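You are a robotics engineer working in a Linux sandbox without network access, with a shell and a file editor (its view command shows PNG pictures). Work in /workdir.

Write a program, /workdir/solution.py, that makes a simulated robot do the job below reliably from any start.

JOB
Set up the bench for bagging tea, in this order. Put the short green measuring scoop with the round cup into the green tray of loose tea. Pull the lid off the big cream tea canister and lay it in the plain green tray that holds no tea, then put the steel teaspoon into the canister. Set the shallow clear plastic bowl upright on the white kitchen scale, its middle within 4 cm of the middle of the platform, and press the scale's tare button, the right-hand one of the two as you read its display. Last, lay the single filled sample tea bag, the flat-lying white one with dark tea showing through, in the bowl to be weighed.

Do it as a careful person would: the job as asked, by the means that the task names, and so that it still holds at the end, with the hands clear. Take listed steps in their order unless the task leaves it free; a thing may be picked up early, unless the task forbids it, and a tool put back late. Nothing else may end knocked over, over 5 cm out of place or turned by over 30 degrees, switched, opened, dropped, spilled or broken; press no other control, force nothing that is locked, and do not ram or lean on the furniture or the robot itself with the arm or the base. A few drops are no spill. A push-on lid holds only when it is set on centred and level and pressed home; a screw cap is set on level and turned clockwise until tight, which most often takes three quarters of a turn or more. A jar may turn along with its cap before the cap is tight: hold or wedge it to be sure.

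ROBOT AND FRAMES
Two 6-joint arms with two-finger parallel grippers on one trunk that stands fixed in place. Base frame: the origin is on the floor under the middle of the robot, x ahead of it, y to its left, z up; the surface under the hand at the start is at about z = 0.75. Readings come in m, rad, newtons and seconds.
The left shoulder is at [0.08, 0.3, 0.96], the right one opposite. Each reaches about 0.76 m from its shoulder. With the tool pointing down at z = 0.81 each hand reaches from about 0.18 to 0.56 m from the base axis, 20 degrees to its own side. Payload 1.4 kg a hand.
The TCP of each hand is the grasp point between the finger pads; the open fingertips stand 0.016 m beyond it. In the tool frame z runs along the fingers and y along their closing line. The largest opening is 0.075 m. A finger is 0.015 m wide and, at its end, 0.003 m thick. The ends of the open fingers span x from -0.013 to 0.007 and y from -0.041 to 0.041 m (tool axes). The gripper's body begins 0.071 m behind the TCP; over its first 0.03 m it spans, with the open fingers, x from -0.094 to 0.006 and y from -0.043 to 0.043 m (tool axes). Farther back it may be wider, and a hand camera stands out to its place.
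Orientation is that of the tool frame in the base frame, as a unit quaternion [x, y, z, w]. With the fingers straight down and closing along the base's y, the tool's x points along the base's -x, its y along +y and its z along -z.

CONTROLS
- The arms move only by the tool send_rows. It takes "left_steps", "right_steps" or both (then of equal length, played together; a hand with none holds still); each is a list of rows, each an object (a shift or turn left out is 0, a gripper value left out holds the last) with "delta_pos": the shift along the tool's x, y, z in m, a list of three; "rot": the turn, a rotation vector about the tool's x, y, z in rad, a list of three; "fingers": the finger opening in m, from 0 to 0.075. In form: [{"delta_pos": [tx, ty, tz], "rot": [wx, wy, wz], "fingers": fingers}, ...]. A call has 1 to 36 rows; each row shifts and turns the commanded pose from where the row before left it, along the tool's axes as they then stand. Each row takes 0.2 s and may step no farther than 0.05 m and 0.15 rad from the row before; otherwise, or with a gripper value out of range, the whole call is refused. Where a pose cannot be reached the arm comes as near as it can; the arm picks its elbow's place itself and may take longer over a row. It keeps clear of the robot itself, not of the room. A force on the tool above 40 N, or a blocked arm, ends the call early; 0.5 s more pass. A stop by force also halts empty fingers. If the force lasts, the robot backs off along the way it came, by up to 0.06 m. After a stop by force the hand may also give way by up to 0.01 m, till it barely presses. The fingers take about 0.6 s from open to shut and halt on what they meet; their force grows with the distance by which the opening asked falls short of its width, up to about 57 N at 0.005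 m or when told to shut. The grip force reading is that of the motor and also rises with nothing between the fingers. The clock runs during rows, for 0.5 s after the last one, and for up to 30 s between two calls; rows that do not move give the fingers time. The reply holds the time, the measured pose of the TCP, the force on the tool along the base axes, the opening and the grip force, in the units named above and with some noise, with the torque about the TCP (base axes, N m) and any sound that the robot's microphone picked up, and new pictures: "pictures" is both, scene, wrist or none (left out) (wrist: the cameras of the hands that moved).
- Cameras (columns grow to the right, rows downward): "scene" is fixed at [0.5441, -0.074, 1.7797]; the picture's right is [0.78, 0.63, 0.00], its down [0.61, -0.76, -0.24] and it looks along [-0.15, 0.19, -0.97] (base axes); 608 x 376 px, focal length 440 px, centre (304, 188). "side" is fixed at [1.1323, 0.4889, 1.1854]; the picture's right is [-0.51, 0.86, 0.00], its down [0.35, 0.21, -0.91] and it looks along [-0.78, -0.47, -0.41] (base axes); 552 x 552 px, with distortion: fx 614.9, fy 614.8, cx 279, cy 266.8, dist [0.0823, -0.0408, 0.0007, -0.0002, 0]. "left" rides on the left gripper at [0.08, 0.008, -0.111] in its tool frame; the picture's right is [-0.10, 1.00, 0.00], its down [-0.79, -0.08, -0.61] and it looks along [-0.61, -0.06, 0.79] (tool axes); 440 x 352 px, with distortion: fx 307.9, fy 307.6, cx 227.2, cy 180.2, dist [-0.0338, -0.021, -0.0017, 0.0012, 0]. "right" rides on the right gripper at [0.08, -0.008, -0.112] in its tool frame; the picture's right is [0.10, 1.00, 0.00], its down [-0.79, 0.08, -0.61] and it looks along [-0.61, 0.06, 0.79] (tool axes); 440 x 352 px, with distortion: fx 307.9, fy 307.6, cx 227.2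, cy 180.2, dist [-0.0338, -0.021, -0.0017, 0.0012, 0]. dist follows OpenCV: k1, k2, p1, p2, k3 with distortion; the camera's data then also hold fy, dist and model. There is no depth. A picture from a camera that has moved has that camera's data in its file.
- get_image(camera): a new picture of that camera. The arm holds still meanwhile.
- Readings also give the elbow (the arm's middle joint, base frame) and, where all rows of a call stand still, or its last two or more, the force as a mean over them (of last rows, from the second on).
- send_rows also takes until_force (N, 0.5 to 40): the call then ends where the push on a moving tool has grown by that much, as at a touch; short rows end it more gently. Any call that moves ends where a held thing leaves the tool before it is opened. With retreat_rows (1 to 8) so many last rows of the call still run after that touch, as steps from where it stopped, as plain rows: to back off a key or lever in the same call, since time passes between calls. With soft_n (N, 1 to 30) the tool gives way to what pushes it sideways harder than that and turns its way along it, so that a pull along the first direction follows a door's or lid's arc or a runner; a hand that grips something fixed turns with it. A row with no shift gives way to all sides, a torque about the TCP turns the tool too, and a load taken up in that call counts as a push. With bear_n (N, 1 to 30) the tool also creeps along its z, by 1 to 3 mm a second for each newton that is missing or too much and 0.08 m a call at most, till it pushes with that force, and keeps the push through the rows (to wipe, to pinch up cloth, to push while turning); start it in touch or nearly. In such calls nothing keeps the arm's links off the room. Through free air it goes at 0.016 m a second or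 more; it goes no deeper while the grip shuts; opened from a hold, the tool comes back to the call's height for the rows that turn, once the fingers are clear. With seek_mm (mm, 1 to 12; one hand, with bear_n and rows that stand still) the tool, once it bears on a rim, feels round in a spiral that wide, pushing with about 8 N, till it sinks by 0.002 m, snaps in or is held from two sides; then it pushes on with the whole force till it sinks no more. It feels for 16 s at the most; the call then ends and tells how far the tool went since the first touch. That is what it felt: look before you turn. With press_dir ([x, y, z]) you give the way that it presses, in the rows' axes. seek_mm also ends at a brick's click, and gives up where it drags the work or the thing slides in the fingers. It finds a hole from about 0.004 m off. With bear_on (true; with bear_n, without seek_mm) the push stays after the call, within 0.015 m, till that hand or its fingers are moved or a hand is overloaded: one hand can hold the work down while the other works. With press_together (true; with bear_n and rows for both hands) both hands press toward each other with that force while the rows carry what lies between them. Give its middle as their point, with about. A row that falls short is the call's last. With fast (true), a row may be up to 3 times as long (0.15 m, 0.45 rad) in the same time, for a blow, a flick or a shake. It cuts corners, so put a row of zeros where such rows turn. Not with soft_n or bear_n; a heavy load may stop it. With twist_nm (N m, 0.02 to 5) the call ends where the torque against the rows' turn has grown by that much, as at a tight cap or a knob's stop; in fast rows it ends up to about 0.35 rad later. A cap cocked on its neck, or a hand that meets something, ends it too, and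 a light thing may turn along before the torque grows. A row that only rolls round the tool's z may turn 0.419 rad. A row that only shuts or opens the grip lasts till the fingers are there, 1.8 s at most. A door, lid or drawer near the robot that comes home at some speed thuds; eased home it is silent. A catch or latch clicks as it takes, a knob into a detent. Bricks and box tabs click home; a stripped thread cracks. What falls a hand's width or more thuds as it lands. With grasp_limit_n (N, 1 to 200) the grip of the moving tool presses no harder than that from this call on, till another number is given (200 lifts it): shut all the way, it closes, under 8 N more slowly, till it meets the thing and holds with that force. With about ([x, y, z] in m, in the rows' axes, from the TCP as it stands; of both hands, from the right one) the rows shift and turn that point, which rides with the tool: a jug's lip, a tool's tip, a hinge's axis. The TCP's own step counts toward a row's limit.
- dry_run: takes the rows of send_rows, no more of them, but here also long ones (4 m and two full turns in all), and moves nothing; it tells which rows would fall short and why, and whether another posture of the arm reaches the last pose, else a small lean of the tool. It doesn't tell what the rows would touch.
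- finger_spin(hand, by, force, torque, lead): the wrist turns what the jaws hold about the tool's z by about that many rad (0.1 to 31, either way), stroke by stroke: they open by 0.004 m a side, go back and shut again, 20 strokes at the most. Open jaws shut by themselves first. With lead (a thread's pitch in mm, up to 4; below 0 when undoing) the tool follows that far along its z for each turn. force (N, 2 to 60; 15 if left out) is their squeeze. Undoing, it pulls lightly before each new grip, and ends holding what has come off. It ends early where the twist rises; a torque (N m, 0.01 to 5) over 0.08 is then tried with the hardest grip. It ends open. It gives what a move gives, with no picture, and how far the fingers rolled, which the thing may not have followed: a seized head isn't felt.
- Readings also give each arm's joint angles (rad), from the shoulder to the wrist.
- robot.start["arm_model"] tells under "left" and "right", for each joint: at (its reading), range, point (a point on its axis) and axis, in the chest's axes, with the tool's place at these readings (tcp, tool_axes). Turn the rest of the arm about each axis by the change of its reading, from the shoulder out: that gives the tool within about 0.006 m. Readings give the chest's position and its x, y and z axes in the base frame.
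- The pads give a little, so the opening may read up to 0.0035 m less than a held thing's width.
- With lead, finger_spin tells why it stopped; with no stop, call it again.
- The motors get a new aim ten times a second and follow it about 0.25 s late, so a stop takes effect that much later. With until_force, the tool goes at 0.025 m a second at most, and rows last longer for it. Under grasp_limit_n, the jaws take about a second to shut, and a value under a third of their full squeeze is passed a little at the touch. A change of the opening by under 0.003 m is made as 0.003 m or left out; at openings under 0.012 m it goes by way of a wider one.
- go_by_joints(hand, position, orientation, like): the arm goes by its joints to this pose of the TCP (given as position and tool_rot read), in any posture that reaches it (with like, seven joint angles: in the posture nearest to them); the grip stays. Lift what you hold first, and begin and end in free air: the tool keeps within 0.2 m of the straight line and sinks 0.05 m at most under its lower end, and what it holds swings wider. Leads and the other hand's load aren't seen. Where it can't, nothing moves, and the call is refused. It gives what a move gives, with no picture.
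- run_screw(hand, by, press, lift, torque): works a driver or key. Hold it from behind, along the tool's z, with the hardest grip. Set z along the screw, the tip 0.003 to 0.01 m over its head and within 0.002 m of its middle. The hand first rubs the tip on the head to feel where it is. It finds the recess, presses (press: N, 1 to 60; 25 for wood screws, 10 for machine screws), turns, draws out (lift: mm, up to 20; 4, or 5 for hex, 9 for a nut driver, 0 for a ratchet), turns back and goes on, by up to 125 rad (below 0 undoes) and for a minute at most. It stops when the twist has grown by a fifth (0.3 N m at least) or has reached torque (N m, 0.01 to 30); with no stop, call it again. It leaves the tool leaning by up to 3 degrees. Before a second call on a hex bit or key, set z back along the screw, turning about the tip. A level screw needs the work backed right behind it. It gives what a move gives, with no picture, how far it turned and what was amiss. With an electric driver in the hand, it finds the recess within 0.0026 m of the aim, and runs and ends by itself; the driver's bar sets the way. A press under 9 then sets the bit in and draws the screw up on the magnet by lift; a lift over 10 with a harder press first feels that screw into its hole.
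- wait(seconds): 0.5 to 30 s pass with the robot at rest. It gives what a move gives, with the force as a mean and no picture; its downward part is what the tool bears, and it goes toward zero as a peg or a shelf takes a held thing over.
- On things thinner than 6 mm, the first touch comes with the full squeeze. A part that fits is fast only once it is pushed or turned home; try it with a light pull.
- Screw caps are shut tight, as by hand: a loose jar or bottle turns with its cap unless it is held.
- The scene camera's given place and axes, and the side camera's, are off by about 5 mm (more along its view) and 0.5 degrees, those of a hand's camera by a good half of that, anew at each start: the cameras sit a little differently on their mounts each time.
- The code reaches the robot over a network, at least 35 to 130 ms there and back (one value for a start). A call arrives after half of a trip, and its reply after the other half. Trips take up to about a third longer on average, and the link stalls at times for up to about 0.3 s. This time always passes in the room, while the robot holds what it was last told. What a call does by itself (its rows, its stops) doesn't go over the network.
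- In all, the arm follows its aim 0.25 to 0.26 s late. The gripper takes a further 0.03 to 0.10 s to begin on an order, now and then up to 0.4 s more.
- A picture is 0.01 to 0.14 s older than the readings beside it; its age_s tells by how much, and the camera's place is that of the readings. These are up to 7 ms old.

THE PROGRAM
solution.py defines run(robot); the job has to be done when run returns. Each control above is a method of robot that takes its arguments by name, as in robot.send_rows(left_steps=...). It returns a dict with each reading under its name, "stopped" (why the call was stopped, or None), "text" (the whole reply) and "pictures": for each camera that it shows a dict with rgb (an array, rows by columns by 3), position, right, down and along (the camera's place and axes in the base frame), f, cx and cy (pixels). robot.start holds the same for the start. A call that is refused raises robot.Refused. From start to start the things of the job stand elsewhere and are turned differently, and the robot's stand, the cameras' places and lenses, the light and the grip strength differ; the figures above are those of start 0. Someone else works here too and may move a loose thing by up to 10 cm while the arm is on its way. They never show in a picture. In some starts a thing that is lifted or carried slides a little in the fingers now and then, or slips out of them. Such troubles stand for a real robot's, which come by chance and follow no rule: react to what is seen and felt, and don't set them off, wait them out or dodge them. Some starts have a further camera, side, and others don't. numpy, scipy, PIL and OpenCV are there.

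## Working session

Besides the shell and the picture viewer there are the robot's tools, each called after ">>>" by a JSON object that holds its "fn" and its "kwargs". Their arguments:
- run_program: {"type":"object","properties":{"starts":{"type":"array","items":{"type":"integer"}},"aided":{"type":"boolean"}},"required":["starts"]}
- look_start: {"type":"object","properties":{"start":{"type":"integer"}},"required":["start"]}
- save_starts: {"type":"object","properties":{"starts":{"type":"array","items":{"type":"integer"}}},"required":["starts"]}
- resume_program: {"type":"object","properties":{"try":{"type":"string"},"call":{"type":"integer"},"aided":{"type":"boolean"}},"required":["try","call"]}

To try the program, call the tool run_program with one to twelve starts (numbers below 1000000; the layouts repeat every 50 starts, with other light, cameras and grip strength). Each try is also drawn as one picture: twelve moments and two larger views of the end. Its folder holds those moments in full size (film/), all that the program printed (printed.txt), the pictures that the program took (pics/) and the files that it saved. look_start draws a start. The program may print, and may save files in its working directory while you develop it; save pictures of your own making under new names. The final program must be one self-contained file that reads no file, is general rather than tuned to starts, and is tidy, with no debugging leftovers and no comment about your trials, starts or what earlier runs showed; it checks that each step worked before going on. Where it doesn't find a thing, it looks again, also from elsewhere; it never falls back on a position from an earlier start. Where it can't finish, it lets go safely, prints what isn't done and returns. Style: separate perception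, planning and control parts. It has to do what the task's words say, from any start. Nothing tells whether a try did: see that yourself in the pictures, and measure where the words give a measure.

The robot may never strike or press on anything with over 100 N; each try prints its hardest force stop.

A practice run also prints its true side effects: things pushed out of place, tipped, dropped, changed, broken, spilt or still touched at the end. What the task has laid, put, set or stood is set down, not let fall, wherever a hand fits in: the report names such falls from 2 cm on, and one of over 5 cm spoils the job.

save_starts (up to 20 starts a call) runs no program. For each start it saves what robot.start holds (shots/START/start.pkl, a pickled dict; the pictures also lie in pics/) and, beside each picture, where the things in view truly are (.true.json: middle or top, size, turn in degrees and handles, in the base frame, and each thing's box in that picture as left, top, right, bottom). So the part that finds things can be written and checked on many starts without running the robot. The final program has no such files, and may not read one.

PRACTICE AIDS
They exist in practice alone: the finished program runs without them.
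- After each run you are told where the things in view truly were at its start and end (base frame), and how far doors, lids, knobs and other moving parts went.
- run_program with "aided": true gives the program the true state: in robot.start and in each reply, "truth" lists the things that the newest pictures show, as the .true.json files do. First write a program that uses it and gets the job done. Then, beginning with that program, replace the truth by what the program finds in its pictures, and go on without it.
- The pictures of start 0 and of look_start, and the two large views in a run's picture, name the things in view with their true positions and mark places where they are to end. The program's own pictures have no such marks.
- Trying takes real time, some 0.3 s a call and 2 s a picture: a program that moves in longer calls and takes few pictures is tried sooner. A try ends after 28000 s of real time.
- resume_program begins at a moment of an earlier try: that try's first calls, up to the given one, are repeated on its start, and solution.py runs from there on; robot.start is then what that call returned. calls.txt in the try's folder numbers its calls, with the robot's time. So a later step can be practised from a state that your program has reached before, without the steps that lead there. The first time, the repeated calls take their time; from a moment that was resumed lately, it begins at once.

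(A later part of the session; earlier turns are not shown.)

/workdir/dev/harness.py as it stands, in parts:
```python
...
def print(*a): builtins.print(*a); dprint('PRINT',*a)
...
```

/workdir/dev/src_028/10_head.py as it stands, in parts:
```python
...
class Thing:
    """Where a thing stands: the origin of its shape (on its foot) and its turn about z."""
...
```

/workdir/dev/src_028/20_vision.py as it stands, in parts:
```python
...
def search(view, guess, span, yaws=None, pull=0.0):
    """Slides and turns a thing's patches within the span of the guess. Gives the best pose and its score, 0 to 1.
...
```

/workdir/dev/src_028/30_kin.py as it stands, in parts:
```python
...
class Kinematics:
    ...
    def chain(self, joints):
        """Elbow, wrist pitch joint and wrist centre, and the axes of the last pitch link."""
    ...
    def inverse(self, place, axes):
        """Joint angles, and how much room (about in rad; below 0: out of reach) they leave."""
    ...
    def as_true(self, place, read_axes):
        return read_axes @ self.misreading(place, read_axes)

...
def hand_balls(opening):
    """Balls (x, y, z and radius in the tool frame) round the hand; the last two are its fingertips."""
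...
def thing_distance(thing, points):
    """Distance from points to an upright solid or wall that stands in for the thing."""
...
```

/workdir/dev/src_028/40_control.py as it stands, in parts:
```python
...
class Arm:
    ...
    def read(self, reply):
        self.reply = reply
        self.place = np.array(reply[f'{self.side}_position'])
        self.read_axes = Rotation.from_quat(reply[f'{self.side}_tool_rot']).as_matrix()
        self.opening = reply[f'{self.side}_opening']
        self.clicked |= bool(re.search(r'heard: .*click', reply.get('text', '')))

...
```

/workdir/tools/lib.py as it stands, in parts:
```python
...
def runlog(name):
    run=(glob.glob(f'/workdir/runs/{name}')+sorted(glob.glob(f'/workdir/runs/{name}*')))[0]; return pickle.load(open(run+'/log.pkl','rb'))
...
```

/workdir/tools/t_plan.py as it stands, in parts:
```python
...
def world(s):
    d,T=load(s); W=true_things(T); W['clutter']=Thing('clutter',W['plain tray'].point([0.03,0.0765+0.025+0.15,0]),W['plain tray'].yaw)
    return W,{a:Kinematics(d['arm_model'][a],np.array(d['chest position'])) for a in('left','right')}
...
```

```bash
cd /workdir && grep -n -A16 "hold spoon" runs/030_start130/out.txt | cut -c1-175; grep -A12 "hold spoon" runs/030_start125/out.txt | cut -c1-175; sed -n '92,135p' runs/029_start130/calls.txt | tr '\n' ';'; ls runs/029_start125/pics | grep png | tr '\n' ' '
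```

```text
45:[97|115s] hold spoon left [314 -68 768] pit6 lat8 roll55 rm0.96
46-[101|121s]    conf#17 l spoon q0.90 [342 -69 757] yaw2 err [ -8 -19   7] 2 tw [ 0.   0.2 -0.1]
47-[111|129s]     steps z/press/f 14/0/2 10/0/2 6/0/1 3/1/3 2/4/4 2/8/6 2/12/9
48-[111|129s]   at spoon err [0 0 3] deg [ 0.1 -0.  -0. ] lead [-1  3 -8] f [-0.1 -0.2  3.5] open 26.0 0.0 T[350 -50 757] yaw0 tilt0 z[750 764]
49-[112|131s]   shut spoon err [ 0 -1  3] deg [-0.1 -0.1  0.2] lead [-1  3 -8] f [-1.1  1.8  2.4] open 6.4 45.9 T[350 -49 757] yaw0 tilt0 z[750 765]
50-[115|134s]   lifted spoon err [0 0 0] deg [0. 0. 0.] lead [ 2 -4 10] f [ 2.4 -2.4 -1.7] open 6.4 46.3 T[350 -49 786] yaw0 tilt0 z[778 793]
51-[115|134s] release spoon left [355 231 849] pit-20 lat-49 roll64 rm0.67
52-[120|141s]   over spoon err [ -1  -1 109] deg [ 1.4 -0.1 -0.7] lead [1 1 1] f [-2.3 -1.   1.5] open 6.4 46.6 T[361 227 928] yaw90 tilt68 z[860 996]
53-[129|149s]     steps z/press/f 34/0/16 34/4/17 34/8/22
54-[129|149s]   down spoon err [ 6  3 35] deg [-2.3 -0.3  2. ] lead [-12  -4 -29] f [-0.5  3.1 16.3] open 6.4 46.5 T[368 229 857] yaw95 tilt72 z[789 926]
55-[132|154s]   left spoon err [ 9  3 97] deg [-2.  -1.7  2.2] lead [1 0 3] f [ 0.2  1.2 -2.9] open 26.5 0.1 T[366 224 823] yaw85 tilt61 z[758 888]
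56-[134|159s]    see#20 l open canister q1.16 [353 256 751] yaw0 err [ 1 -1  1]  tw [-0.1 -0.6  0.1]
57-[134|159s]    JUDGE spoon 1.000 1.4657462
58-[137|162s]    like#21 open canister 0.70
59-[137|162s]    see#21 S open canister q0.93 [348 265 748] yaw0 err [-4  8 -2] 
60-[139|165s]    see#22 r scale q1.13 [526 -61 751] yaw-15 err [-3  3  1] -0 tw [-0.6  1.2  1.1]
61-[141|172s]    see#23 r bowl q1.13 [367 103 755] yaw-0 err [-3  3  5]  tw [-0.6 -0.2  0.4]
[102|121s] hold spoon left [405 -93 765] pit17 lat-18 roll-46 rm0.42
[106|126s]    conf#17 l spoon q0.98 [408 -68 748] yaw86 err [ 3  3 -2] 1 tw [-0.1 -0.  -0.3]
[118|136s]     steps z/press/f 19/0/1 12/-2/0 11/0/2 7/0/1 4/0/2 4/4/4 4/8/5 4/12/7
[118|136s]   at spoon err [ 0 -1  5] deg [-0.6 -0.4  0.2] lead [ -3   4 -12] f [-0.9  1.1  1.9] open 26.3 0.2 T[405 -71 757] yaw85 tilt0 z[750 764]
[119|138s]   shut spoon err [-1  0  5] deg [-0.7  0.   0.2] lead [ -2   3 -11] f [ 1.4 -1.2  3.4] open 7.0 42.4 T[405 -71 757] yaw85 tilt1 z[750 764]
[122|141s]   lifted spoon err [0 0 0] deg [0. 0. 0.] lead [ 4 -3 11] f [ 6.9 -5.7 -3.2] open 7.0 42.8 T[406 -71 786] yaw85 tilt1 z[779 794]
[122|141s] release spoon left [445 285 852] pit73 lat49 roll13 rm0.36
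[125|147s]   over spoon err [  1  -2 107] deg [ 0.5  1.  -0.6] lead [-1  2  3] f [ 3.5 -1.8 -0.4] open 7.0 42.4 T[427 272 936] yaw-150 tilt53 z[876 997]
[138|158s]     steps z/press/f 14/0/4 10/0/2 7/1/4 2/0/3 -1/0/2 -5/0/4 -9/0/4
[138|158s]   down spoon err [ -1   0 -13] deg [-0.3 -0.6  0.1] lead [-2  1 -2] f [0.2 0.2 2.8] open 7.0 42.1 T[427 276 816] yaw-147 tilt54 z[755 878]
[141|162s]   left spoon err [-4  1 45] deg [ 0.  -0.3 -0.2] lead [2 0 4] f [ 0.6  0.3 -4.5] open 26.1 0.0 T[428 277 813] yaw-147 tilt48 z[756 870]
[144|166s]    see#20 l open canister q1.16 [420 270 748] yaw0 err [ 1  0 -2]  tw [-0.1 -0.1  0. ]
[144|166s]    JUDGE spoon 1.000 2.5786183
92 112.7 s send_rows;93 113.5 s send_rows;94 114.4 s send_rows;95 115.6 s send_rows;96 116.4 s send_rows;97 117.2 s send_rows;98 118.0 s send_rows;99 118.8 s send_rows;100 119.6 s send_rows;101 120.4 s send_rows;102 121.2 s send_rows;103 122.0 s send_rows;104 123.8 s send_rows;105 124.6 s send_rows;106 126.2 s send_rows;107 128.1 s send_rows;108 128.9 s send_rows;109 129.9 s send_rows;110 131.1 s send_rows;111 132.7 s send_rows;112 133.9 s send_rows;113 134.7 s send_rows;114 138.5 s send_rows;115 138.6 s get_image;116 141.2 s send_rows;117 142.0 s send_rows;118 142.9 s send_rows;119 145.3 s send_rows;120 148.7 s send_rows;121 149.5 s send_rows;122 150.6 s send_rows;123 154.0 s send_rows;124 154.1 s get_image;125 161.5 s send_rows;126 162.3 s send_rows;127 166.4 s send_rows;128 167.2 s send_rows;129 169.9 s send_rows;130 170.7 s send_rows;131 171.5 s send_rows;132 172.3 s send_rows;133 173.2 s send_rows;134 174.0 s send_rows;135 175.2 s send_rows;000_left.png 000_right.png 000_scene.png 000_side.png 006_scene.png 007_scene.png 009_left.png 012_left.png 015_left.png 036_scene.png 057_left.png 060_scene.png 062_left.png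 065_left.png 082_scene.png 103_left.png 105_scene.png 107_left.png 110_left.png 114_left.png 141_scene.png 143_left.png 148_right.png 151_scene.png 153_left.png 156_left.png 159_left.png 180_scene.png 201_left.png 205_scene.png 207_right.png 209_right.png 212_right.png 229_scene.png 248_right.png 250_right.png 252_scene.png 254_right.png 260_right.png 265_right.png 282_right.png 284_right.png 286_scene.png 288_right.png 290_right.png 294_right.png 315_scene.png 331_right.png 334_scene.png 336_right.png 338_right.png 
```

```bash
cd /workdir && cat dev/harness.py
```

```text
# ---------------- development harness ----------------
import builtins, pickle, traceback, time
np.set_printoptions(precision=1,suppress=True,linewidth=220)
_out=open('out.txt','w'); LOG=[]; TRUTH={}; STATE={'n':0,'clock':0}
def dprint(*a): builtins.print(f"[{STATE['n']}|{STATE['clock']:.0f}s]",*a,file=_out,flush=True)
def print(*a): builtins.print(*a); dprint('PRINT',*a)
def mm(v): return np.round(np.asarray(v)*1000).astype(int)
WATCH=('measuring scoop','tea tray','stock canister','spare tray','teaspoon','weighing bowl','scale platform','sample tea bag','lid','pink basket'); LASTPOS={}
class Spy:
    def __init__(s,r): s.r=r; s.start=r.start; s.Refused=r.Refused; s.seen(r.start)
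    def seen(s,rep):
        for t in rep.get('truth') or []:
            n=t['name']; c=np.array(t.get('centre',t.get('top'))); TRUTH[n]=t; FIRST.setdefault(n,c)
            if n in WATCH:
                if n in LASTPOS and np.linalg.norm(c-LASTPOS[n])>0.006 and n!=TNAME.get(STATE.get('held')):
                    dprint('MOVED',n,mm(LASTPOS[n]),'->',mm(c),'tilt',t.get('tilt'),'hands',*(mm(rep[k+'_position']) for k in('left','right') if k+'_position' in rep)); LASTPOS[n]=c
                elif n not in LASTPOS or n==TNAME.get(STATE.get('held')): LASTPOS[n]=c
        STATE['clock']=rep.get('clock',STATE['clock'])
        txt=rep.get('text','')
        for l in txt.split('\n'):
            if 'sound' in l.lower() or 'heard' in l.lower(): dprint('SOUND',l)
        if 'click' in txt: STATE['click']=1
        for l in txt.split('\n'):
            if 'out of reach' in l: dprint('SHORT',l)
        if rep.get('stopped'): dprint('STOPPED',rep['stopped'])
        STATE['last']=rep
        return rep
    def __getattr__(s,n):
        def call(**k):
            STATE['n']+=1
            return s.seen(getattr(s.r,n)(**k))
        return call
TNAME={'scoop':'measuring scoop','canister':'lid','lid':'lid','spoon':'teaspoon','bowl':'weighing bowl','bag':'sample tea bag','tare':'tare button'}
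def tstr(kind):
    if TNAME.get(kind) not in [t['name'] for t in STATE['last'].get('truth') or []]: return ''
    t=TRUTH.get(TNAME.get(kind))
    return '' if not t else f"T{mm(t.get('centre',t.get('top')))} yaw{t.get('yaw',0):.0f} tilt{t.get('tilt',0)} z{mm(t['foot_top_z']) if 'foot_top_z' in t else ''}"
def desc(k,p,A):
    q=k.inverse(p,A)[0]; return 'pit%.0f lat%.0f roll%.0f rm%.2f'%(np.degrees(np.pi-q[1:4].sum()),np.degrees(q[4]-np.pi/2),np.degrees(q[5]),k.room(p,A))
def snap(a,tag,cam=None):
    cam=cam or a.side; r=a.robot.get_image(camera=cam)
    LOG.append(dict(tag=tag,cam=cam,side=a.side,pic=r['pictures'][cam],p=a.place.copy(),R=a.read_axes.copy(),opening=a.opening,truth=r.get('truth'),eps=a.kinematics.wrist_error.copy(),mount=a.camera.mount.copy(),load=a.load))
SNAP=('over',)
def judged(what,score,where): dprint('   JUDGE',what,'%.3f'%score,mm(where) if np.ndim(where) else where)
STEPS=[]
Arm.force=property(lambda a: np.array(a.reply.get(f'{a.side}_mean force', a.reply[f'{a.side}_contact_force'])))
def routed(route,gap):
    if gap<0.012: dprint('   ROUTE gap %.0f'%(1000*gap),mm(route[0][0]),mm(route[0][20]),mm(route[0][-1]))
_likeness=likeness
def likeness(a,b,t):
    r=_likeness(a,b,t)
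    if r<0.85: dprint('   like#%d'%(len(LOG)-1),t.kind,'%.2f'%r)
    return r
def verdict(spy):
    spy.get_image(camera='scene'); T=TRUTH; W=true_things(T); C=lambda n: np.array(T[n].get('centre',T[n].get('top'))); bad=[]
    def inside(n,tray,z): l=W[tray].local(C(n)); return abs(l[0])<0.13 and abs(l[1])<0.06 and l[2]<z
    if not inside('measuring scoop','tea tray',0.06): bad.append('scoop')
    if not inside('lid','plain tray',0.075): bad.append('lid')
    if not(level_distance(C('teaspoon'),C('stock canister'))<0.05 and T['teaspoon']['foot_top_z'][0]<0.82 and C('teaspoon')[2]>0.78): bad.append('spoon')
    d=level_distance(C('weighing bowl'),C('scale platform'))
    if not(d<0.04 and T['weighing bowl'].get('tilt',0)<6 and C('weighing bowl')[2]>0.79): bad.append('bowl')
    if not STATE.get('click'): bad.append('tare')
    if not(level_distance(C('sample tea bag'),C('weighing bowl'))<0.045 and C('sample tea bag')[2]>0.78): bad.append('bag')
    shifts={n:int(1000*level_distance(C(n),FIRST[n])) for n in('tea tray','spare tray','stock canister','scale platform','pink basket') if n in FIRST}
    dprint('VERDICT','FAILED %s'%bad if bad else 'ok','bowl %.0f'%(1000*d),'scoop tilt',T['measuring scoop'].get('tilt'),'bag %.0f'%(1000*level_distance(C('sample tea bag'),C('weighing bowl'))),'shifts',{k:v for k,v in shifts.items() if v>3})
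FIRST={}
def stepped(arm,place,press): STEPS.append('%d/%d/%.0f'%(1000*(arm.place[2]-place[2]),1000*press,arm.force[2]))
def note(tag,kind,arm,place,axes):
    if tag in('lifted','release','over','down','left'): kind=STATE.get('held') or kind
    if STEPS and tag in('at','down','touch'): dprint('    steps z/press/f',' '.join(STEPS)); STEPS.clear()
    if tag in('hold','release'): dprint(tag,kind,arm.side,mm(place),desc(arm.kinematics,place,axes)); return
    if tag=='at': STATE['held']=kind
    if tag=='left': STATE['held']=None
    if tag in SNAP: snap(arm,f'{kind} {tag}')
    dprint(' ',tag,kind,'err',mm(arm.place-place),'deg',np.degrees(rotation_vector(arm.axes@axes.T)),'lead',mm(arm.aim_place-arm.place),'f',arm.force,'open %.1f'%(arm.opening*1000),arm.reply[arm.side+'_gripper_force'],tstr(kind))
_look=Arm.look
def look(a):
    eps=a.kinematics.wrist_error.copy(); cov=a.camera.wrist_covariance.copy(); v=_look(a)
    LOG.append(dict(tag='look',cam=a.side,side=a.side,pic=a.reply['pictures'][a.side],p=a.place.copy(),R=a.read_axes.copy(),opening=a.opening,truth=a.reply.get('truth'),eps=eps,cov=cov,mount=a.camera.mount.copy(),load=a.load))
    STATE['arm']=a
    return v
Arm.look=look
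_scene=Bench.scene_view
def scene_view(b):
    v=_scene(b); r=STATE['last']; LOG.append(dict(tag='scene',cam='scene',pic=r['pictures']['scene'],truth=r.get('truth'),clear=np.packbits(v.clear>0.5))); STATE['arm']=None
    return v
Bench.scene_view=scene_view
def report(g,guess,span,trusted,sure,t0,how):
    try: W=true_things(TRUTH)
    except Exception: W={}
    L=LOOKS[guess.kind]
    t=W.get({'open canister':'canister','scale front':'scale'}.get(guess.kind,guess.kind)); a=STATE.get('arm')
    LOG[-1].setdefault('sights',[]).append((guess.kind,guess.place,guess.yaw,span,trusted,g.thing.place.copy(),g.thing.yaw,g.twist,g.quality))
    LOG[-1]['tag']=f'{how} {guess.kind} {g.quality:.2f}' if a else 'scene'
    dprint(f"   {how}#{len(LOG)-1} {a.side[0] if a else 'S'} {guess.kind} q{g.quality:.2f}{'' if g.quality>=sure else ' FAIL'}",mm(g.thing.place),'yaw%.0f'%np.degrees(g.thing.yaw),
           *(('err',mm(g.thing.place-t.place),'%.0f'%np.degrees(wrap(2*(g.thing.yaw-t.yaw))/2) if L.period else '') if t else ()),*(('tw',np.degrees(g.twist)) if a else ()))
_measure=measure; SEEN=[]
def measure(*a,**k):
    r=_measure(*a,**k); SEEN.append(r[0]); return r
_sight=sight
def sight(view,guess,span,trusted=False):
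    SEEN.clear(); r=_sight(view,guess,span,trusted)
    report(max(SEEN,key=lambda s:s.quality),guess,span,trusted,LOOKS[guess.kind].sure,0,'see'); return r
_confirm=confirm
def confirm(view,thing):
    SEEN.clear(); r=_confirm(view,thing)
    report(SEEN[-1],thing,0.016,True,0 if r else 9,0,'conf'); return r
_run=run
def run(robot):
    try:
        spy=Spy(robot); _run(spy)
        if TRUTH: verdict(spy)
    except Exception: dprint(traceback.format_exc()); raise
    finally: pickle.dump(LOG,open('log.pkl','wb'))
```

```bash
cd /workdir && grep get_image runs/029_start130/calls.txt | tr '\n' ';'; echo; sed -n '148,172p' runs/029_start130/calls.txt | awk '{printf "%s:%s ",$1,$2}'; echo; sed -n '258,284p' runs/029_start130/calls.txt | awk '{printf "%s:%s ",$1,$2}'; echo; python3 - <<'EOF'
import cv2, numpy as np
r='/workdir/runs/029_start130/pics/'
ims=[cv2.imread(r+n+'.png') for n in ('110_left','155_left','190_left')]
a=np.hstack(ims)
s=[cv2.imread(r+n+'.png')[100:290,130:460] for n in ('135_scene','176_scene')]
s=np.hstack([cv2.resize(x,None,fx=2,fy=2) for x in s])
cv2.imwrite('/workdir/view/a.png',np.vstack([a,s]))
EOF
```

```text
5 6.1 s get_image;6 8.9 s get_image;29 37.1 s get_image;47 56.8 s get_image;69 80.2 s get_image;86 98.5 s get_image;115 138.6 s get_image;124 154.1 s get_image;151 193.7 s get_image;167 214.6 s get_image;188 246.4 s get_image;209 269.3 s get_image;235 299.4 s get_image;262 327.8 s get_image;279 345.2 s get_image;
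148:188.8 149:192.8 150:193.6 151:193.7 152:194.6 153:196.0 154:196.8 155:197.6 156:198.8 157:199.6 158:200.4 159:201.2 160:202.2 161:204.6 162:206.0 163:210.5 164:211.3 165:212.1 166:214.5 167:214.6 168:217.3 169:218.2 170:225.4 171:226.2 172:228.1 
258:323.1 259:324.3 260:326.9 261:327.7 262:327.8 263:328.6 264:329.6 265:330.4 266:331.2 267:332.4 268:333.2 269:334.0 270:334.8 271:335.6 272:336.6 273:338.0 274:339.6 275:340.7 276:342.1 277:342.9 278:345.1 279:345.2 280:347.8 281:348.5 282:350.0 283:350.8 284:353.1 
```

View /workdir/view/a.png

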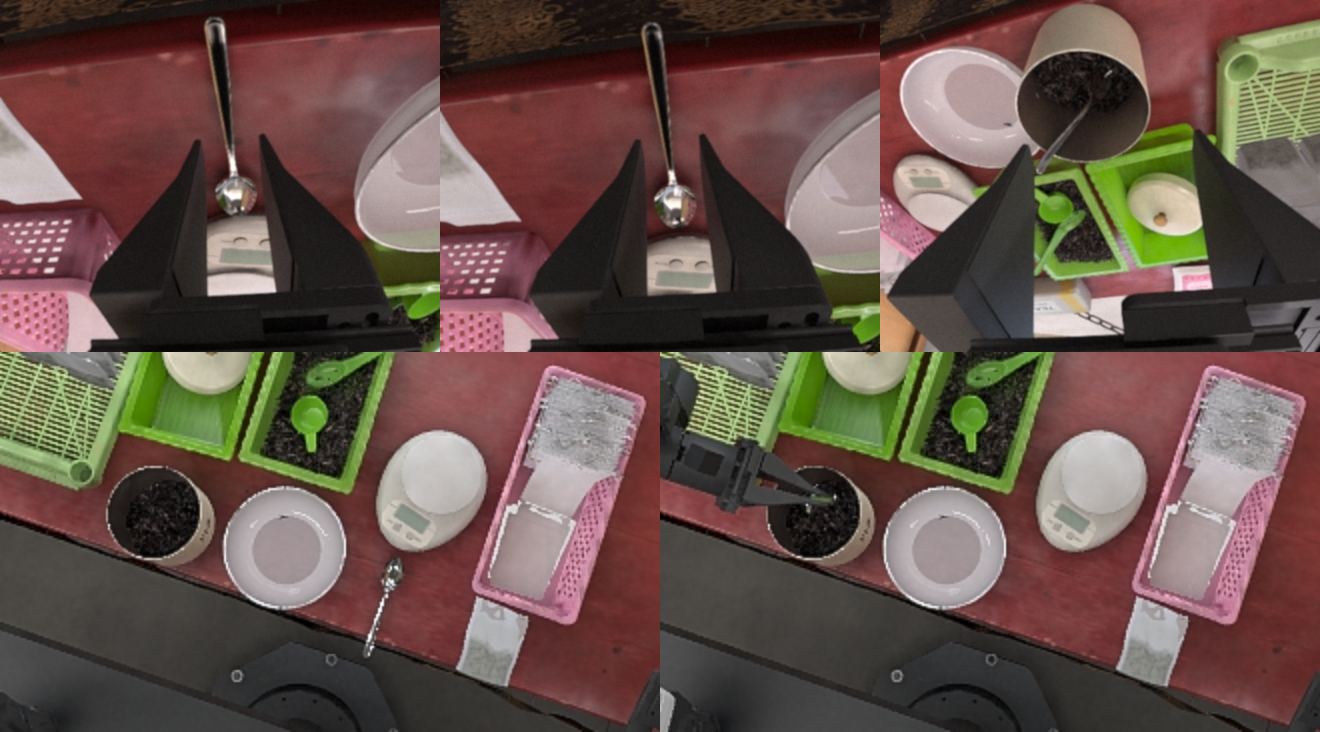

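```bash
cd /workdir && for f in runs/0{23,24,26,27,28,30}*/out.txt; do python3 - $f <<'EOF'
import sys,re
L=open(sys.argv[1]).read().split('\n')
for i,l in enumerate(L):
    if 'down spoon' in l:
        rel=[x for x in L[:i] if 'release spoon' in x][-1]
        m=re.search(r'err (\[.*?\]).* f (\[.*?\]).*tilt(\d+) z(\[.*?\])',l)
        print(sys.argv[1][5:17].ljust(13),rel.split('spoon')[1][:52].ljust(52),L[i-1].split('/f')[1].split()[0],L[i-1].split()[-1],'|',*(m.group(1,3,4) if m else ()))
EOF
done
```

```text
023_start101   left -0.44 [495 271 848] pit69 lat-5 roll2 rm0.52   14/0/3 -12/4/3 | [  0   0 -16] 53 [748 870]
023_start55/   right -0.44 [440 110 876] pit30 lat-62 roll93 rm0.4 15/0/2 -12/7/3 | [  0   1 -12] 99 [756 893]
023_start56/   left -0.47 [431 228 860] pit77 lat63 roll12 rm0.33  13/0/3 -12/1/6 | [  1  -1 -15] 58 [749 877]
023_start61/   left -0.13 [371 234 845] pit34 lat62 roll56 rm0.46  16/0/1 -8/7/6 | [ 4  1 -8] 57 [747 873]
023_start64/   left -0.44 [434 215 850] pit58 lat47 roll29 rm0.38  19/0/5 17/6/5 | [ 5 -2 18] 58 [754 882]
023_start66/   left -0.30 [384 193 852] pit64 lat-64 roll-24 rm0.3 13/0/5 0/7/6 | [-1 -1  1] 50 [749 866]
023_start67/   left -0.44 [421 283 851] pit72 lat51 roll14 rm0.31  15/0/2 -12/0/3 | [ -1   0 -14] 54 [752 873]
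023_start69/   left -0.11 [448 160 846] pit4 lat-19 roll88 rm0.57  16/0/2 -4/7/5 | [ 1 -1 -4] 50 [749 865]
023_start75/   left -0.44 [444 281 853] pit73 lat50 roll13 rm0.37  16/0/3 -11/0/3 | [  1   0 -13] 55 [752 876]
023_start79/   right -0.31 [408 251 850] pit65 lat32 roll14 rm0.69 14/0/4 -7/6/4 | [ 1  1 -7] 56 [749 873]
024_start57/   left -0.11 [394 189 853] pit-10 lat-31 roll71 rm0.7 14/0/2 -5/8/6 | [ 1  0 -5] 63 [752 883]
024_start58/   right -0.04 [445 229 854] pit58 lat43 roll23 rm0.52 15/0/2 -3/9/4 | [ 1  2 -3] 62 [750 880]
024_start73/   left -0.09 [415 157 846] pit-3 lat-17 roll50 rm0.63 16/0/1 -7/7/5 | [ 0 -2 -7] 52 [747 868]
026_start54/   left [380 141 852] pit-13 lat-29 roll64 rm0.65      19/0/1 -2/6/5 | [ 1  0 -2] 62 [750 880]
026_start65/   right [419 183 849] pit45 lat57 roll40 rm0.54       15/0/1 3/8/3 | [1 2 4] 61 [748 879]
026_start68/   right [391 177 853] pit42 lat58 roll44 rm0.55       16/0/1 4/7/4 | [2 1 4] 60 [750 877]
026_start70/   right [481 169 850] pit51 lat52 roll33 rm0.48       15/0/2 6/7/0 | [1 1 7] 69 [750 886]
026_start71/   left [459 300 852] pit-2 lat32 roll-86 rm0.60       16/0/1 -4/6/3 | [ 1  0 -4] 61 [749 879]
026_start72/   left [385 176 852] pit41 lat18 roll20 rm0.51        15/0/2 -1/7/8 | [ 4 -1 -1] 54 [751 872]
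026_start74/   right [450 224 844] pit64 lat27 roll12 rm0.65       15/0/2 0/7/4 | [1 3 0] 62 [749 880]
026_start76/   right [414 179 854] pit44 lat57 roll41 rm0.57       20/0/3 5/8/5 | [1 0 6] 62 [749 881]
026_start77/   left [391 179 851] pit-9 lat-31 roll73 rm0.68       14/0/1 0/9/10 | [1 0 1] 63 [752 883]
026_start78/   right [423 239 854] pit56 lat45 roll25 rm0.50       15/0/2 0/8/5 | [1 2 1] 62 [750 880]
026_start80/   left [354 229 851] pit-20 lat-49 roll64 rm0.68      31/0/13 32/8/18 | [ 4  2 33] 64 [792 924]
026_start81/   right [418 279 852] pit63 lat32 roll15 rm0.44       18/0/3 13/7/4 | [ 1  2 13] 62 [750 880]
027_start102   left [430 193 847] pit2 lat-22 roll72 rm0.70        15/0/2 -9/7/5 | [ 1 -2 -9] 52 [747 868]
027_start105   right [440 109 873] pit30 lat-67 roll93 rm0.38      20/0/2 -10/8/4 | [  0   1 -10] 96 [748 885]
027_start112   left [427 193 843] pit2 lat-22 roll72 rm0.64        14/0/2 -6/7/5 | [ 2 -1 -6] 50 [747 865]
027_start119   left [447 161 846] pit4 lat-19 roll88 rm0.58        15/0/1 -4/8/4 | [ 0  0 -4] 51 [749 867]
027_start120   right [482 170 850] pit51 lat52 roll33 rm0.47       20/0/2 4/8/4 | [2 2 5] 63 [750 881]
027_start123   left [414 155 845] pit-2 lat-17 roll51 rm0.63       16/0/0 -6/9/6 | [ 0 -1 -5] 54 [747 870]
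027_start82/   left [386 161 847] pit-1 lat-22 roll63 rm0.72       14/0/1 -6/7/5 | [ 1 -2 -6] 54 [747 870]
027_start83/   right [373 180 853] pit39 lat60 roll47 rm0.54       17/0/2 0/7/4 | [1 1 1] 59 [749 877]
027_start84/   left [418 181 851] pit-1 lat-32 roll89 rm0.55       16/0/2 -3/8/6 | [ 0 -1 -3] 60 [750 878]
027_start85/   left [457 239 851] pit-6 lat-32 roll79 rm0.65       18/0/3 -3/6/4 | [ 0 -1 -3] 63 [751 883]
027_start86/   right [376 190 848] pit44 lat41 roll34 rm0.78       19/0/2 11/8/4 | [ 2  2 12] 61 [750 879]
027_start87/   left [396 228 851] pit-6 lat-32 roll79 rm0.71       17/0/2 0/7/8 | [0 0 1] 62 [750 879]
028_start100   left [422 289 853] pit56 lat66 roll32 rm0.36        15/0/3 2/7/7 | [1 1 3] 62 [751 881]
028_start88/   right [386 170 849] pit41 lat59 roll44 rm0.50       17/0/2 0/7/4 | [1 1 1] 60 [749 878]
028_start89/   left [376 211 846] pit-5 lat-17 roll43 rm0.63       14/0/3 -2/6/5 | [ 2 -1 -2] 49 [747 864]
030_start125   left [445 285 852] pit73 lat49 roll13 rm0.36        14/0/4 -9/0/4 | [ -1   0 -13] 54 [755 878]
030_start130   left [355 231 849] pit-20 lat-49 roll64 rm0.67      34/0/16 34/8/22 | [ 6  3 35] 72 [789 926]
```

```bash
cd /workdir && cat > solution.py <<'EOF'
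import numpy as np
def run(robot):
    s=robot.start
    print({k:s[k] for k in s if k.startswith('left')})
    for c in ('side','scene','left'):
        r=robot.get_image(camera=c)
    print([ (t['name'],t.get('centre'),t.get('tilt')) for t in r.get('truth') or [] if t['name'] in('teaspoon','stock canister')])
EOF
sed -n '120,132p' runs/030_start130/calls.txt | tr '\n' ';'
```

```text
120 141.4 s get_image;121 141.5 s get_image;122 142.3 s send_rows;123 143.7 s send_rows;124 144.5 s send_rows;125 145.3 s send_rows;126 146.5 s send_rows;127 147.3 s send_rows;128 148.1 s send_rows;129 148.9 s send_rows;130 149.9 s send_rows;131 152.1 s send_rows;132 153.5 s send_rows;
```

>>> {"fn": "resume_program", "kwargs": {"try": "030_start130", "call": 128, "aided": true}}

```text
start 130: the program ran to its end; ended at 148 s after 3 calls; force stops 0; side effects: teaspoon is still touched; stock canister is still touched; picture: runs/031_start130/film.png
truly, at the start (base frame, m): measuring scoop middle [0.585, 0.278, 0.767], turned -123.0 degrees; tea tray middle [0.602, 0.12, 0.78], turned -88.0 degrees; stock canister middle [0.355, 0.259, 0.8], turned 3.0 degrees; spare tray top [0.591, 0.286, 0.754], turned -87.0 degrees; teaspoon middle [0.35, -0.05, 0.757], turned 0.0 degrees; weighing bowl middle [0.37, 0.1, 0.769], turned -90.0 degrees; scale platform top [0.529, -0.064, 0.782], turned -90.0 degrees; tare button middle [0.439, -0.051, 0.772], slid to -0.0 (shut 0.0, open 0.002); sample tea bag middle [0.34, -0.2, 0.757], turned -90.0 degrees; lid middle [0.355, 0.259, 0.858], turned 3.0 degrees; empty tea bag middle [0.467, -0.208, 0.754]; empty tea bag middle [0.477, -0.206, 0.758]; empty tea bag middle [0.487, -0.216, 0.757]; empty tea bag middle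 [0.484, -0.212, 0.756]; empty tea bag middle [0.476, -0.202, 0.756]; filled tea bag middle [0.503, 0.423, 0.825], turned -89.0 degrees
truly, at the end (base frame, m): measuring scoop middle [0.534, 0.118, 0.779], turned -153.0 degrees; tea tray middle [0.602, 0.12, 0.78], turned -89.0 degrees; stock canister middle [0.355, 0.259, 0.8], turned 3.0 degrees; spare tray top [0.591, 0.285, 0.754], turned -87.0 degrees; teaspoon middle [0.368, 0.229, 0.857], turned 94.0 degrees; weighing bowl middle [0.37, 0.1, 0.769], turned -90.0 degrees; scale platform top [0.529, -0.064, 0.782], turned -90.0 degrees; tare button middle [0.439, -0.051, 0.772], slid to -0.0 (shut 0.0, open 0.002); sample tea bag middle [0.34, -0.2, 0.757], turned -90.0 degrees; lid middle [0.588, 0.282, 0.796], turned 4.0 degrees; filled tea bag middle [0.503, 0.423, 0.825], turned -89.0 degrees; bright green tray middle [0.591, 0.285, 0.78], turned -87.0 degrees; filled tea bag middle [0.523, 0.424, 0.825], turned -90.0 degrees; filled tea bag middle [0.54, 0.423, 0.824], turned -89.0 degrees; filled tea bag middle [0.557, 0.422, 0.826], turned -90.0 degrees; power button middle [0.445, -0.031, 0.772], slid to -0.0 (shut 0.0, open 0.002)
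truly, parts that move: tare button slides from 0 (shut) to 2 (open) mm: -0 at the start, -0 to -0 on the way, -0 at the end; power button slides from 0 (shut) to 2 (open) mm: -0 at the start, -0 to -0 on the way, -0 at the end
{'left_position': [0.361, 0.234, 0.8838], 'left_tool_rot': [0.659, -0.602, 0.354, 0.278], 'left_contact_force': [-2.1, 4.7, 22.6], 'left_moment': [2.13, 0.67, -0.12], 'left_opening': 0.0064, 'left_gripper_force': 46.2, 'left_joint angles': [-0.319, 0.433, 0.0, 2.171, 0.744, 0.653, 1.241], 'left_elbow': [0.184, 0.341, 1.2001], "left joints allow a turn about the tool's z of": [3.491, -0.698]}
[('stock canister', [0.355, 0.259, 0.8], 0), ('teaspoon', [0.368, 0.229, 0.857], 72)]
```

```bash
cd /workdir && ls runs/031_start130/pics | grep png | tr '\n' ' '; python3 - <<'EOF'
import cv2, numpy as np, glob
f=sorted(glob.glob('/workdir/runs/031_start130/pics/*.png'))
g=lambda c:cv2.imread([x for x in f if c in x][-1])
side=g('side'); sc=g('scene')[60:300,80:330]; 
sc=cv2.resize(sc,(575,552),interpolation=cv2.INTER_CUBIC)
cv2.imwrite('/workdir/view/a.png',np.hstack([side,sc]))
EOF
cd tools; python3 - <<'EOF'
from t_plan import *
W,K=world(30); k=K['left']; p=np.array([0.361, 0.234, 0.8838]); A=Rotation.from_quat([0.659, -0.602, 0.354, 0.278]).as_matrix()
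print(A); can=Thing('open canister',W['canister'].place)
L=runlog('030_start130'); e=[l for l in L if l['tag']=='spoon over'][0]; print(np.degrees(e['eps'])); k.wrist_error=e['eps']; A=k.as_true(p,A)
b=hand_balls(0.0064); pts=p+b[:,:3]@A.T; g=thing_distance(can,pts)-b[:,3]
for i in np.argsort(g)[:4]: print((b[i]*1000).round(),(pts[i]*1000).round(),round(g[i]*1000))
el,pj,c,link=k.chain(k.inverse(p,A)[0]); print('elbow',el,'pj',pj,'centre',c,'motor',c+0.065*link[:,0], thing_distance(can,np.array([c,c+0.065*link[:,0]])))
EOF
```

```text
153_side.png 154_scene.png 155_left.png [[ 0.024 -0.991  0.132]
 [-0.597 -0.12  -0.793]
 [ 0.802 -0.06  -0.595]]
[-0.882  5.894  0.365]
[-70.  11. -64.   8.] [347. 326. 864.] 9
[-70. -11. -64.   8.] [369. 327. 864.] 10
[-86.  12. -66.   9.] [345. 337. 852.] 12
[-86. -12. -66.   9.] [370. 338. 852.] 14
elbow [0.206 0.347 1.188] pj [0.38  0.403 1.014] centre [0.355 0.395 0.945] motor [0.297 0.376 0.968] [0.123 0.138]
```

View /workdir/view/a.png

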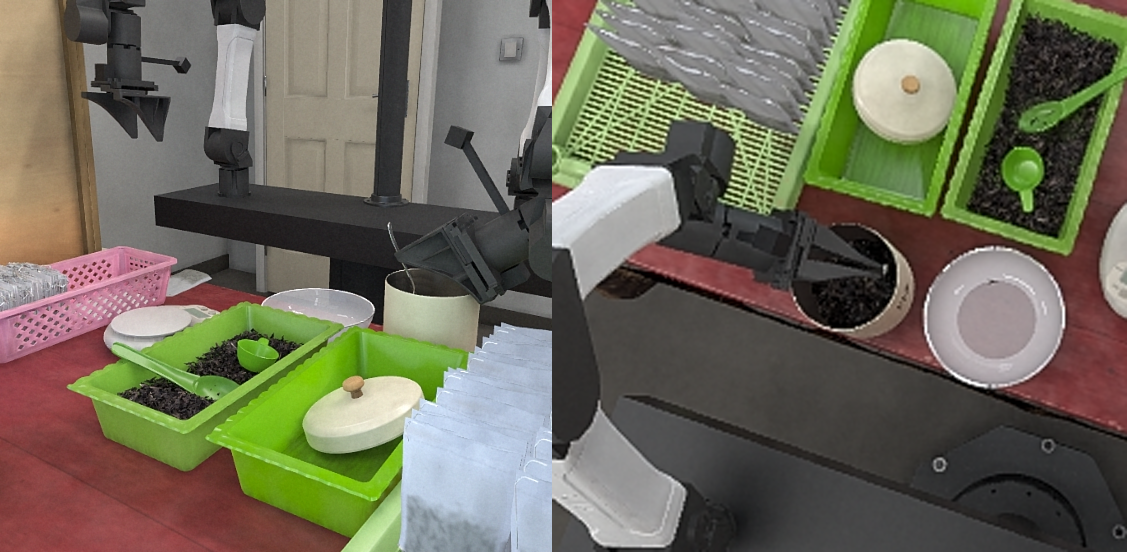

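```bash
cd /workdir && cat > solution.py <<'EOF'
import numpy as np
def run(robot):
    s=robot.start
    for a in('left','right'):
        print(a,[s[f'{a}_{k}'] for k in('position','tool_rot','contact_force','opening','gripper_force')])
    for c in ('side','scene','left','right'):
        r=robot.get_image(camera=c)
        if c=='scene': continue
        T=globals().setdefault('T',{})
        for t in r.get('truth') or []: T[t['name']]=t
    print([ (t['name'],t.get('centre'),t.get('tilt'),t.get('foot_top_z')) for t in T.values() if t['name'] in('teaspoon','sample tea bag')])
EOF
sed -n '103,113p' runs/029_start130/calls.txt | awk '{printf "%s:%s ",$1,$2}'
```

```text
103:122.0 104:123.8 105:124.6 106:126.2 107:128.1 108:128.9 109:129.9 110:131.1 111:132.7 112:133.9 113:134.7 
```

>>> {"fn": "resume_program", "kwargs": {"try": "029_start130", "call": 105, "aided": true}}

```text
start 130: the program ran to its end; ended at 125 s after 4 calls; force stops 0; side effects: teaspoon is still touched; picture: runs/032_start130/film.png
truly, at the start (base frame, m): measuring scoop middle [0.585, 0.278, 0.767], turned -123.0 degrees; tea tray middle [0.602, 0.12, 0.78], turned -88.0 degrees; stock canister middle [0.355, 0.259, 0.8], turned 3.0 degrees; spare tray top [0.591, 0.286, 0.754], turned -87.0 degrees; teaspoon middle [0.35, -0.05, 0.757], turned 0.0 degrees; weighing bowl middle [0.37, 0.1, 0.769], turned -90.0 degrees; scale platform top [0.529, -0.064, 0.782], turned -90.0 degrees; tare button middle [0.439, -0.051, 0.772], slid to -0.0 (shut 0.0, open 0.002); sample tea bag middle [0.34, -0.2, 0.757], turned -90.0 degrees; lid middle [0.355, 0.259, 0.858], turned 3.0 degrees; empty tea bag middle [0.467, -0.208, 0.754]; empty tea bag middle [0.477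, -0.206, 0.758]; empty tea bag middle [0.487, -0.216, 0.757]; empty tea bag middle [0.484, -0.212, 0.756]; empty tea bag middle [0.476, -0.202, 0.756]; filled tea bag middle [0.503, 0.423, 0.825], turned -89.0 degrees
truly, at the end (base frame, m): measuring scoop middle [0.538, 0.12, 0.782], turned -158.0 degrees; tea tray middle [0.602, 0.12, 0.78], turned -89.0 degrees; stock canister middle [0.355, 0.259, 0.8], turned 3.0 degrees; spare tray top [0.591, 0.286, 0.754], turned -87.0 degrees; teaspoon middle [0.35, -0.047, 0.757], turned -1.0 degrees; weighing bowl middle [0.37, 0.1, 0.769], turned -90.0 degrees; scale platform top [0.529, -0.064, 0.782], turned -90.0 degrees; tare button middle [0.439, -0.051, 0.772], slid to -0.0 (shut 0.0, open 0.002); sample tea bag middle [0.34, -0.2, 0.757], turned -90.0 degrees; power button middle [0.445, -0.031, 0.772], slid to -0.0 (shut 0.0, open 0.002); kitchen scale middle [0.506, -0.058, 0.766], turned -105.0 degrees; empty tea bag middle [0.467, -0.208, 0.754]; empty tea bag middle [0.476, -0.202, 0.756]; empty tea bag middle [0.477, -0.206, 0.758]; empty tea bag middle [0.476, -0.213, 0.755]; empty tea bag middle [0.487, -0.216, 0.757]
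truly, parts that move: tare button slides from 0 (shut) to 2 (open) mm: -0 at the start, -0 to -0 on the way, -0 at the end; power button slides from 0 (shut) to 2 (open) mm: -0 at the start, -0 to -0 on the way, -0 at the end
left [[0.3139, -0.0682, 0.7755], [-0.016, 0.993, -0.045, 0.11], [-1.9, 3.4, 4.7], 0.0066, 41.7]
right [[0.2587, -0.3388, 1.0002], [0.086, 0.996, -0.006, 0.04], [0.5, -0.1, 0.7], 0.075, 0.1]
[('teaspoon', [0.35, -0.047, 0.757], 1, [0.75, 0.764]), ('sample tea bag', [0.34, -0.2, 0.757], 93, [0.746, 0.768])]
```

>>> {"fn": "resume_program", "kwargs": {"try": "029_start130", "call": 272, "aided": true}}

```text
start 130: the program ran to its end; ended at 337 s after 4 calls; force stops 0; side effects: sample tea bag was let fall 2 cm into its place; picture: runs/033_start130/film.png
truly, at the start (base frame, m): measuring scoop middle [0.585, 0.278, 0.767], turned -123.0 degrees; tea tray middle [0.602, 0.12, 0.78], turned -88.0 degrees; stock canister middle [0.355, 0.259, 0.8], turned 3.0 degrees; spare tray top [0.591, 0.286, 0.754], turned -87.0 degrees; teaspoon middle [0.35, -0.05, 0.757], turned 0.0 degrees; weighing bowl middle [0.37, 0.1, 0.769], turned -90.0 degrees; scale platform top [0.529, -0.064, 0.782], turned -90.0 degrees; tare button middle [0.439, -0.051, 0.772], slid to -0.0 (shut 0.0, open 0.002); sample tea bag middle [0.34, -0.2, 0.757], turned -90.0 degrees; lid middle [0.355, 0.259, 0.858], turned 3.0 degrees; empty tea bag middle [0.467, -0.208, 0.754]; empty tea bag middle [0.477, -0.206, 0.758]; empty tea bag middle [0.487, -0.216, 0.757]; empty tea bag middle [0.484, -0.212, 0.756]; empty tea bag middle [0.476, -0.202, 0.756]; filled tea bag middle [0.503, 0.423, 0.825], turned -89.0 degrees
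truly, at the end (base frame, m): measuring scoop middle [0.538, 0.12, 0.781], turned -158.0 degrees; tea tray middle [0.602, 0.12, 0.78], turned -89.0 degrees; stock canister middle [0.354, 0.233, 0.8], turned 8.0 degrees; spare tray top [0.591, 0.286, 0.754], turned -87.0 degrees; teaspoon middle [0.368, 0.217, 0.812], turned 95.0 degrees; weighing bowl middle [0.54, -0.054, 0.801], turned -173.0 degrees; scale platform top [0.529, -0.064, 0.782], turned -90.0 degrees; sample tea bag middle [0.544, -0.055, 0.795]; kitchen scale middle [0.506, -0.058, 0.766], turned -105.0 degrees; power button middle [0.445, -0.031, 0.772], slid to -0.0 (shut 0.0, open 0.002); empty tea bag middle [0.476, -0.202, 0.756]; empty tea bag middle [0.477, -0.206, 0.758]; pink basket middle [0.547, -0.212, 0.786], turned -91.0 degrees; empty tea bag middle [0.484, -0.212, 0.756]; empty tea bag middle [0.566, -0.215, 0.797]; empty tea bag middle [0.487, -0.216, 0.757]
truly, parts that move: tare button slides from 0 (shut) to 2 (open) mm: -0 at the start, -0 to 1.5 on the way, -0 at the end; power button slides from 0 (shut) to 2 (open) mm: -0 at the start, -0 to -0 on the way, -0 at the end
left [[0.2227, 0.5017, 1.0002], [-0.419, 0.904, 0.031, 0.085], [0.1, 0.1, 0.6], 0.075, 0.1]
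right [[0.5154, -0.0515, 0.8117], [0.017, 0.979, 0.007, 0.203], [0.0, -0.1, 1.7], 0.0749, 0.1]
[('teaspoon', [0.368, 0.217, 0.812], 54, [0.751, 0.874]), ('sample tea bag', [0.544, -0.055, 0.795], None, None)]
```

```bash
cd /workdir && for f in runs/0{26,27,30}*/out.txt; do python3 - $f <<'EOF'
import sys,re
L=open(sys.argv[1]).read().split('\n')
for i,l in enumerate(L):
    if 'down bag' in l:
        rel=[x for x in L[:i] if 'release bag' in x][-1]; lift=[x for x in L[:i] if 'shut bag' in x][-1]
        m=re.search(r'err (\[.*?\]).*open (\S+) (\S+) (T\[.*?\])',l); m2=re.search(r'err (\[.*?\]).*(T\[.*?\])',lift); z=re.search(r'z\[.*\]',l)
        print(sys.argv[1][5:17].ljust(13),rel.split('bag right')[-1][:34].ljust(34),L[i-1].split()[-1].ljust(7),*(m.groups() if m else ()),z and z.group(0),'| shut',*(m2.groups() if m2 else ()),'MOVED' if any('MOVED weigh' in x for x in L[i-3:i+4]) else '')
EOF
done
```

```text
026_start54/   [ 574 -152  803] pit24 lat7 roll1 6/-1/1  [0 1 5] 37.8 0.6 T[ 597 -154  810] None | shut [0 0 1] T[ 388 -301  772] 
026_start65/   [ 560 -139  802] pit24 lat8 roll1 6/1/2   [0 0 4] 37.6 0.2 T[ 581 -142  808] None | shut [ 2 -1  2] T[ 389 -302  773] MOVED
026_start68/   [ 516 -147  804] pit10 lat1 roll6 5/0/2   [0 0 4] 37.8 0.2 T[ 536 -146  809] None | shut [0 0 1] T[ 340 -301  770] 
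026_start70/   [ 620 -144  802] pit34 lat10 roll 5/6/1   [2 0 6] 37.7 0.2 T[ 651 -149  795] None | shut [0 0 2] T[ 440 -300  758] 
026_start71/   [611 -51 802] pit39 lat9 roll11 r 7/0/2   [0 1 4] 38.0 0.1 T[641 -46 804] None | shut [1 0 3] T[ 441 -200  767] 
026_start72/   [ 522 -147  806] pit15 lat5 roll1 8/-1/0  [-2 -1  2] 37.8 0.4 T[ 540 -152  812] None | shut [1 0 1] T[ 340 -301  771] 
026_start74/   [ 564 -102  799] pit28 lat11 roll 7/1/2   [1 2 5] 37.9 0.1 T[590 -99 813] None | shut [ 1 -1  1] T[ 389 -250  772] 
026_start76/   [ 571 -152  807] pit20 lat1 roll4 5/-1/1  [0 1 3] 36.2 0.1 T[ 590 -154  808] None | shut [ 1 -1  1] T[ 388 -302  773] MOVED
026_start77/   [ 566 -101  803] pit25 lat4 roll9 5/0/1   [0 0 3] 38.1 0.3 T[ 588 -100  807] None | shut [0 0 2] T[ 388 -250  771] MOVED
026_start78/   [ 564 -108  802] pit25 lat4 roll9 6/-1/1  [0 0 3] 38.0 0.2 T[ 588 -107  807] None | shut [1 0 2] T[ 389 -251  772] 
026_start80/   [517 -53 808] pit19 lat11 roll28  5/0/1   [1 1 5] 38.1 0.1 T[536 -56 819] None | shut [1 0 0] T[ 340 -201  770] 
026_start81/   [560 -48 803] pit29 lat8 roll14 r 5/5/2   [3 1 5] 38.0 0.2 T[585 -47 808] None | shut [1 0 2] T[ 387 -202  773] 
027_start102   [ 618 -101  799] pit40 lat6 roll7 5/-1/1  [0 0 4] 37.6 0.4 T[648 -95 807] None | shut [ 0 -2  2] T[ 441 -253  767] 
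027_start105   [ 619 -143  798] pit39 lat11 roll 5/0/2   [1 0 4] 38.0 0.4 T[ 646 -145  797] None | shut [ 2 -2  2] T[ 440 -302  758] 
027_start112   [ 613 -103  802] pit35 lat5 roll7 6/6/3   [3 1 6] 37.8 0.0 T[ 645 -104  806] None | shut [0 0 3] T[ 439 -250  771] MOVED
027_start119   [ 613 -142  803] pit34 lat10 roll 6/0/1   [0 0 5] 37.8 0.5 T[ 642 -141  797] None | shut [0 1 3] T[ 440 -301  758] 
027_start120   [ 610 -143  802] pit34 lat10 roll 7/1/2   [1 0 5] 38.1 0.3 T[ 640 -146  795] None | shut [1 0 2] T[ 441 -301  758] 
027_start123   [ 613 -145  801] pit34 lat10 roll 5/0/3   [0 0 4] 37.7 0.5 T[ 639 -147  808] None | shut [2 0 2] T[ 440 -300  772] 
027_start82/   [ 577 -148  804] pit24 lat7 roll1 5/0/2   [0 0 4] 37.8 0.7 T[ 600 -152  808] None | shut [ 1 -1  1] T[ 389 -302  772] MOVED
027_start83/   [ 522 -147  806] pit15 lat5 roll1 8/-1/3  [-1  0  4] 37.8 0.1 T[ 542 -149  814] None | shut [ 0 -1  1] T[ 339 -301  770] 
027_start84/   [567 -93 807] pit23 lat10 roll22  7/0/2   [0 0 4] 36.4 0.3 T[ 592 -103  807] None | shut [1 0 2] T[ 389 -251  772] 
027_start85/   [615 -50 803] pit39 lat9 roll11 r 6/7/4   [4 2 7] 37.7 0.3 T[651 -49 802] None | shut [0 0 3] T[ 441 -200  767] 
027_start86/   [ 528 -150  802] pit15 lat1 roll6 6/0/2   [0 0 4] 38.1 0.3 T[ 549 -149  809] None | shut [ 1 -1  1] T[ 340 -303  770] 
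027_start87/   [578 -63 804] pit30 lat0 roll1 rm 9/0/2   [-1  0  4] 37.8 0.1 T[600 -57 807] None | shut [2 1 2] T[ 390 -201  772] 
030_start125   [572 -53 804] pit30 lat1 roll2 rm 5/0/2   [0 1 4] 38.3 0.5 T[594 -48 808] None | shut [1 0 2] T[ 388 -199  772] 
030_start130   [514 -51 809] pit19 lat11 roll28  5/-1/2  [0 0 4] 36.3 0.1 T[531 -56 819] None | shut [1 0 0] T[ 339 -201  772] 
```

>>> {"fn": "resume_program", "kwargs": {"try": "029_start130", "call": 271, "aided": true}}

```text
start 130: the program ran to its end; ended at 336 s after 4 calls; force stops 1, the hardest at 47 N; side effects: teaspoon is still touched; sample bag is still touched; picture: runs/034_start130/film.png
truly, at the start (base frame, m): measuring scoop middle [0.585, 0.278, 0.767], turned -123.0 degrees; tea tray middle [0.602, 0.12, 0.78], turned -88.0 degrees; stock canister middle [0.355, 0.259, 0.8], turned 3.0 degrees; spare tray top [0.591, 0.286, 0.754], turned -87.0 degrees; teaspoon middle [0.35, -0.05, 0.757], turned 0.0 degrees; weighing bowl middle [0.37, 0.1, 0.769], turned -90.0 degrees; scale platform top [0.529, -0.064, 0.782], turned -90.0 degrees; tare button middle [0.439, -0.051, 0.772], slid to -0.0 (shut 0.0, open 0.002); sample tea bag middle [0.34, -0.2, 0.757], turned -90.0 degrees; lid middle [0.355, 0.259, 0.858], turned 3.0 degrees; empty tea bag middle [0.467, -0.208, 0.754]; empty tea bag middle [0.477, -0.206, 0.758]; empty tea bag middle [0.487, -0.216, 0.757]; empty tea bag middle [0.484, -0.212, 0.756]; empty tea bag middle [0.476, -0.202, 0.756]; filled tea bag middle [0.503, 0.423, 0.825], turned -89.0 degrees
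truly, at the end (base frame, m): measuring scoop middle [0.538, 0.12, 0.781], turned -158.0 degrees; tea tray middle [0.602, 0.12, 0.78], turned -89.0 degrees; stock canister middle [0.298, 0.286, 0.8], turned 36.0 degrees; spare tray top [0.591, 0.286, 0.754], turned -87.0 degrees; teaspoon middle [0.121, -0.061, 0.148], turned -159.0 degrees; weighing bowl middle [0.542, -0.057, 0.801], turned -179.0 degrees; sample tea bag middle [0.537, -0.058, 0.817]; kitchen scale middle [0.506, -0.058, 0.766], turned -105.0 degrees; power button middle [0.445, -0.031, 0.772], slid to -0.0 (shut 0.0, open 0.002); empty tea bag middle [0.476, -0.202, 0.756]; pink basket middle [0.547, -0.212, 0.786], turned -91.0 degrees; empty tea bag middle [0.477, -0.206, 0.758]; empty tea bag middle [0.566, -0.215, 0.797]; empty tea bag middle [0.484, -0.212, 0.756]; empty tea bag middle [0.487, -0.216, 0.757]; bag bundle middle [0.595, -0.214, 0.798], turned -91.0 degrees
truly, parts that move: tare button slides from 0 (shut) to 2 (open) mm: -0 at the start, -0 to 1.5 on the way, -0 at the end; power button slides from 0 (shut) to 2 (open) mm: -0 at the start, -0 to -0 on the way, -0 at the end
left [[0.2266, 0.5112, 0.9953], [-0.472, 0.881, -0.012, 0.034], [-0.1, -0.1, 0.5], 0.075, 0.0]
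right [[0.5185, -0.0535, 0.8123], [0.017, 0.979, 0.008, 0.202], [1.5, 1.5, 1.4], 0.0379, 0.3]
[('teaspoon', [0.121, -0.061, 0.148], 176, [0.137, 0.159]), ('sample tea bag', [0.537, -0.058, 0.817], None, None)]
```

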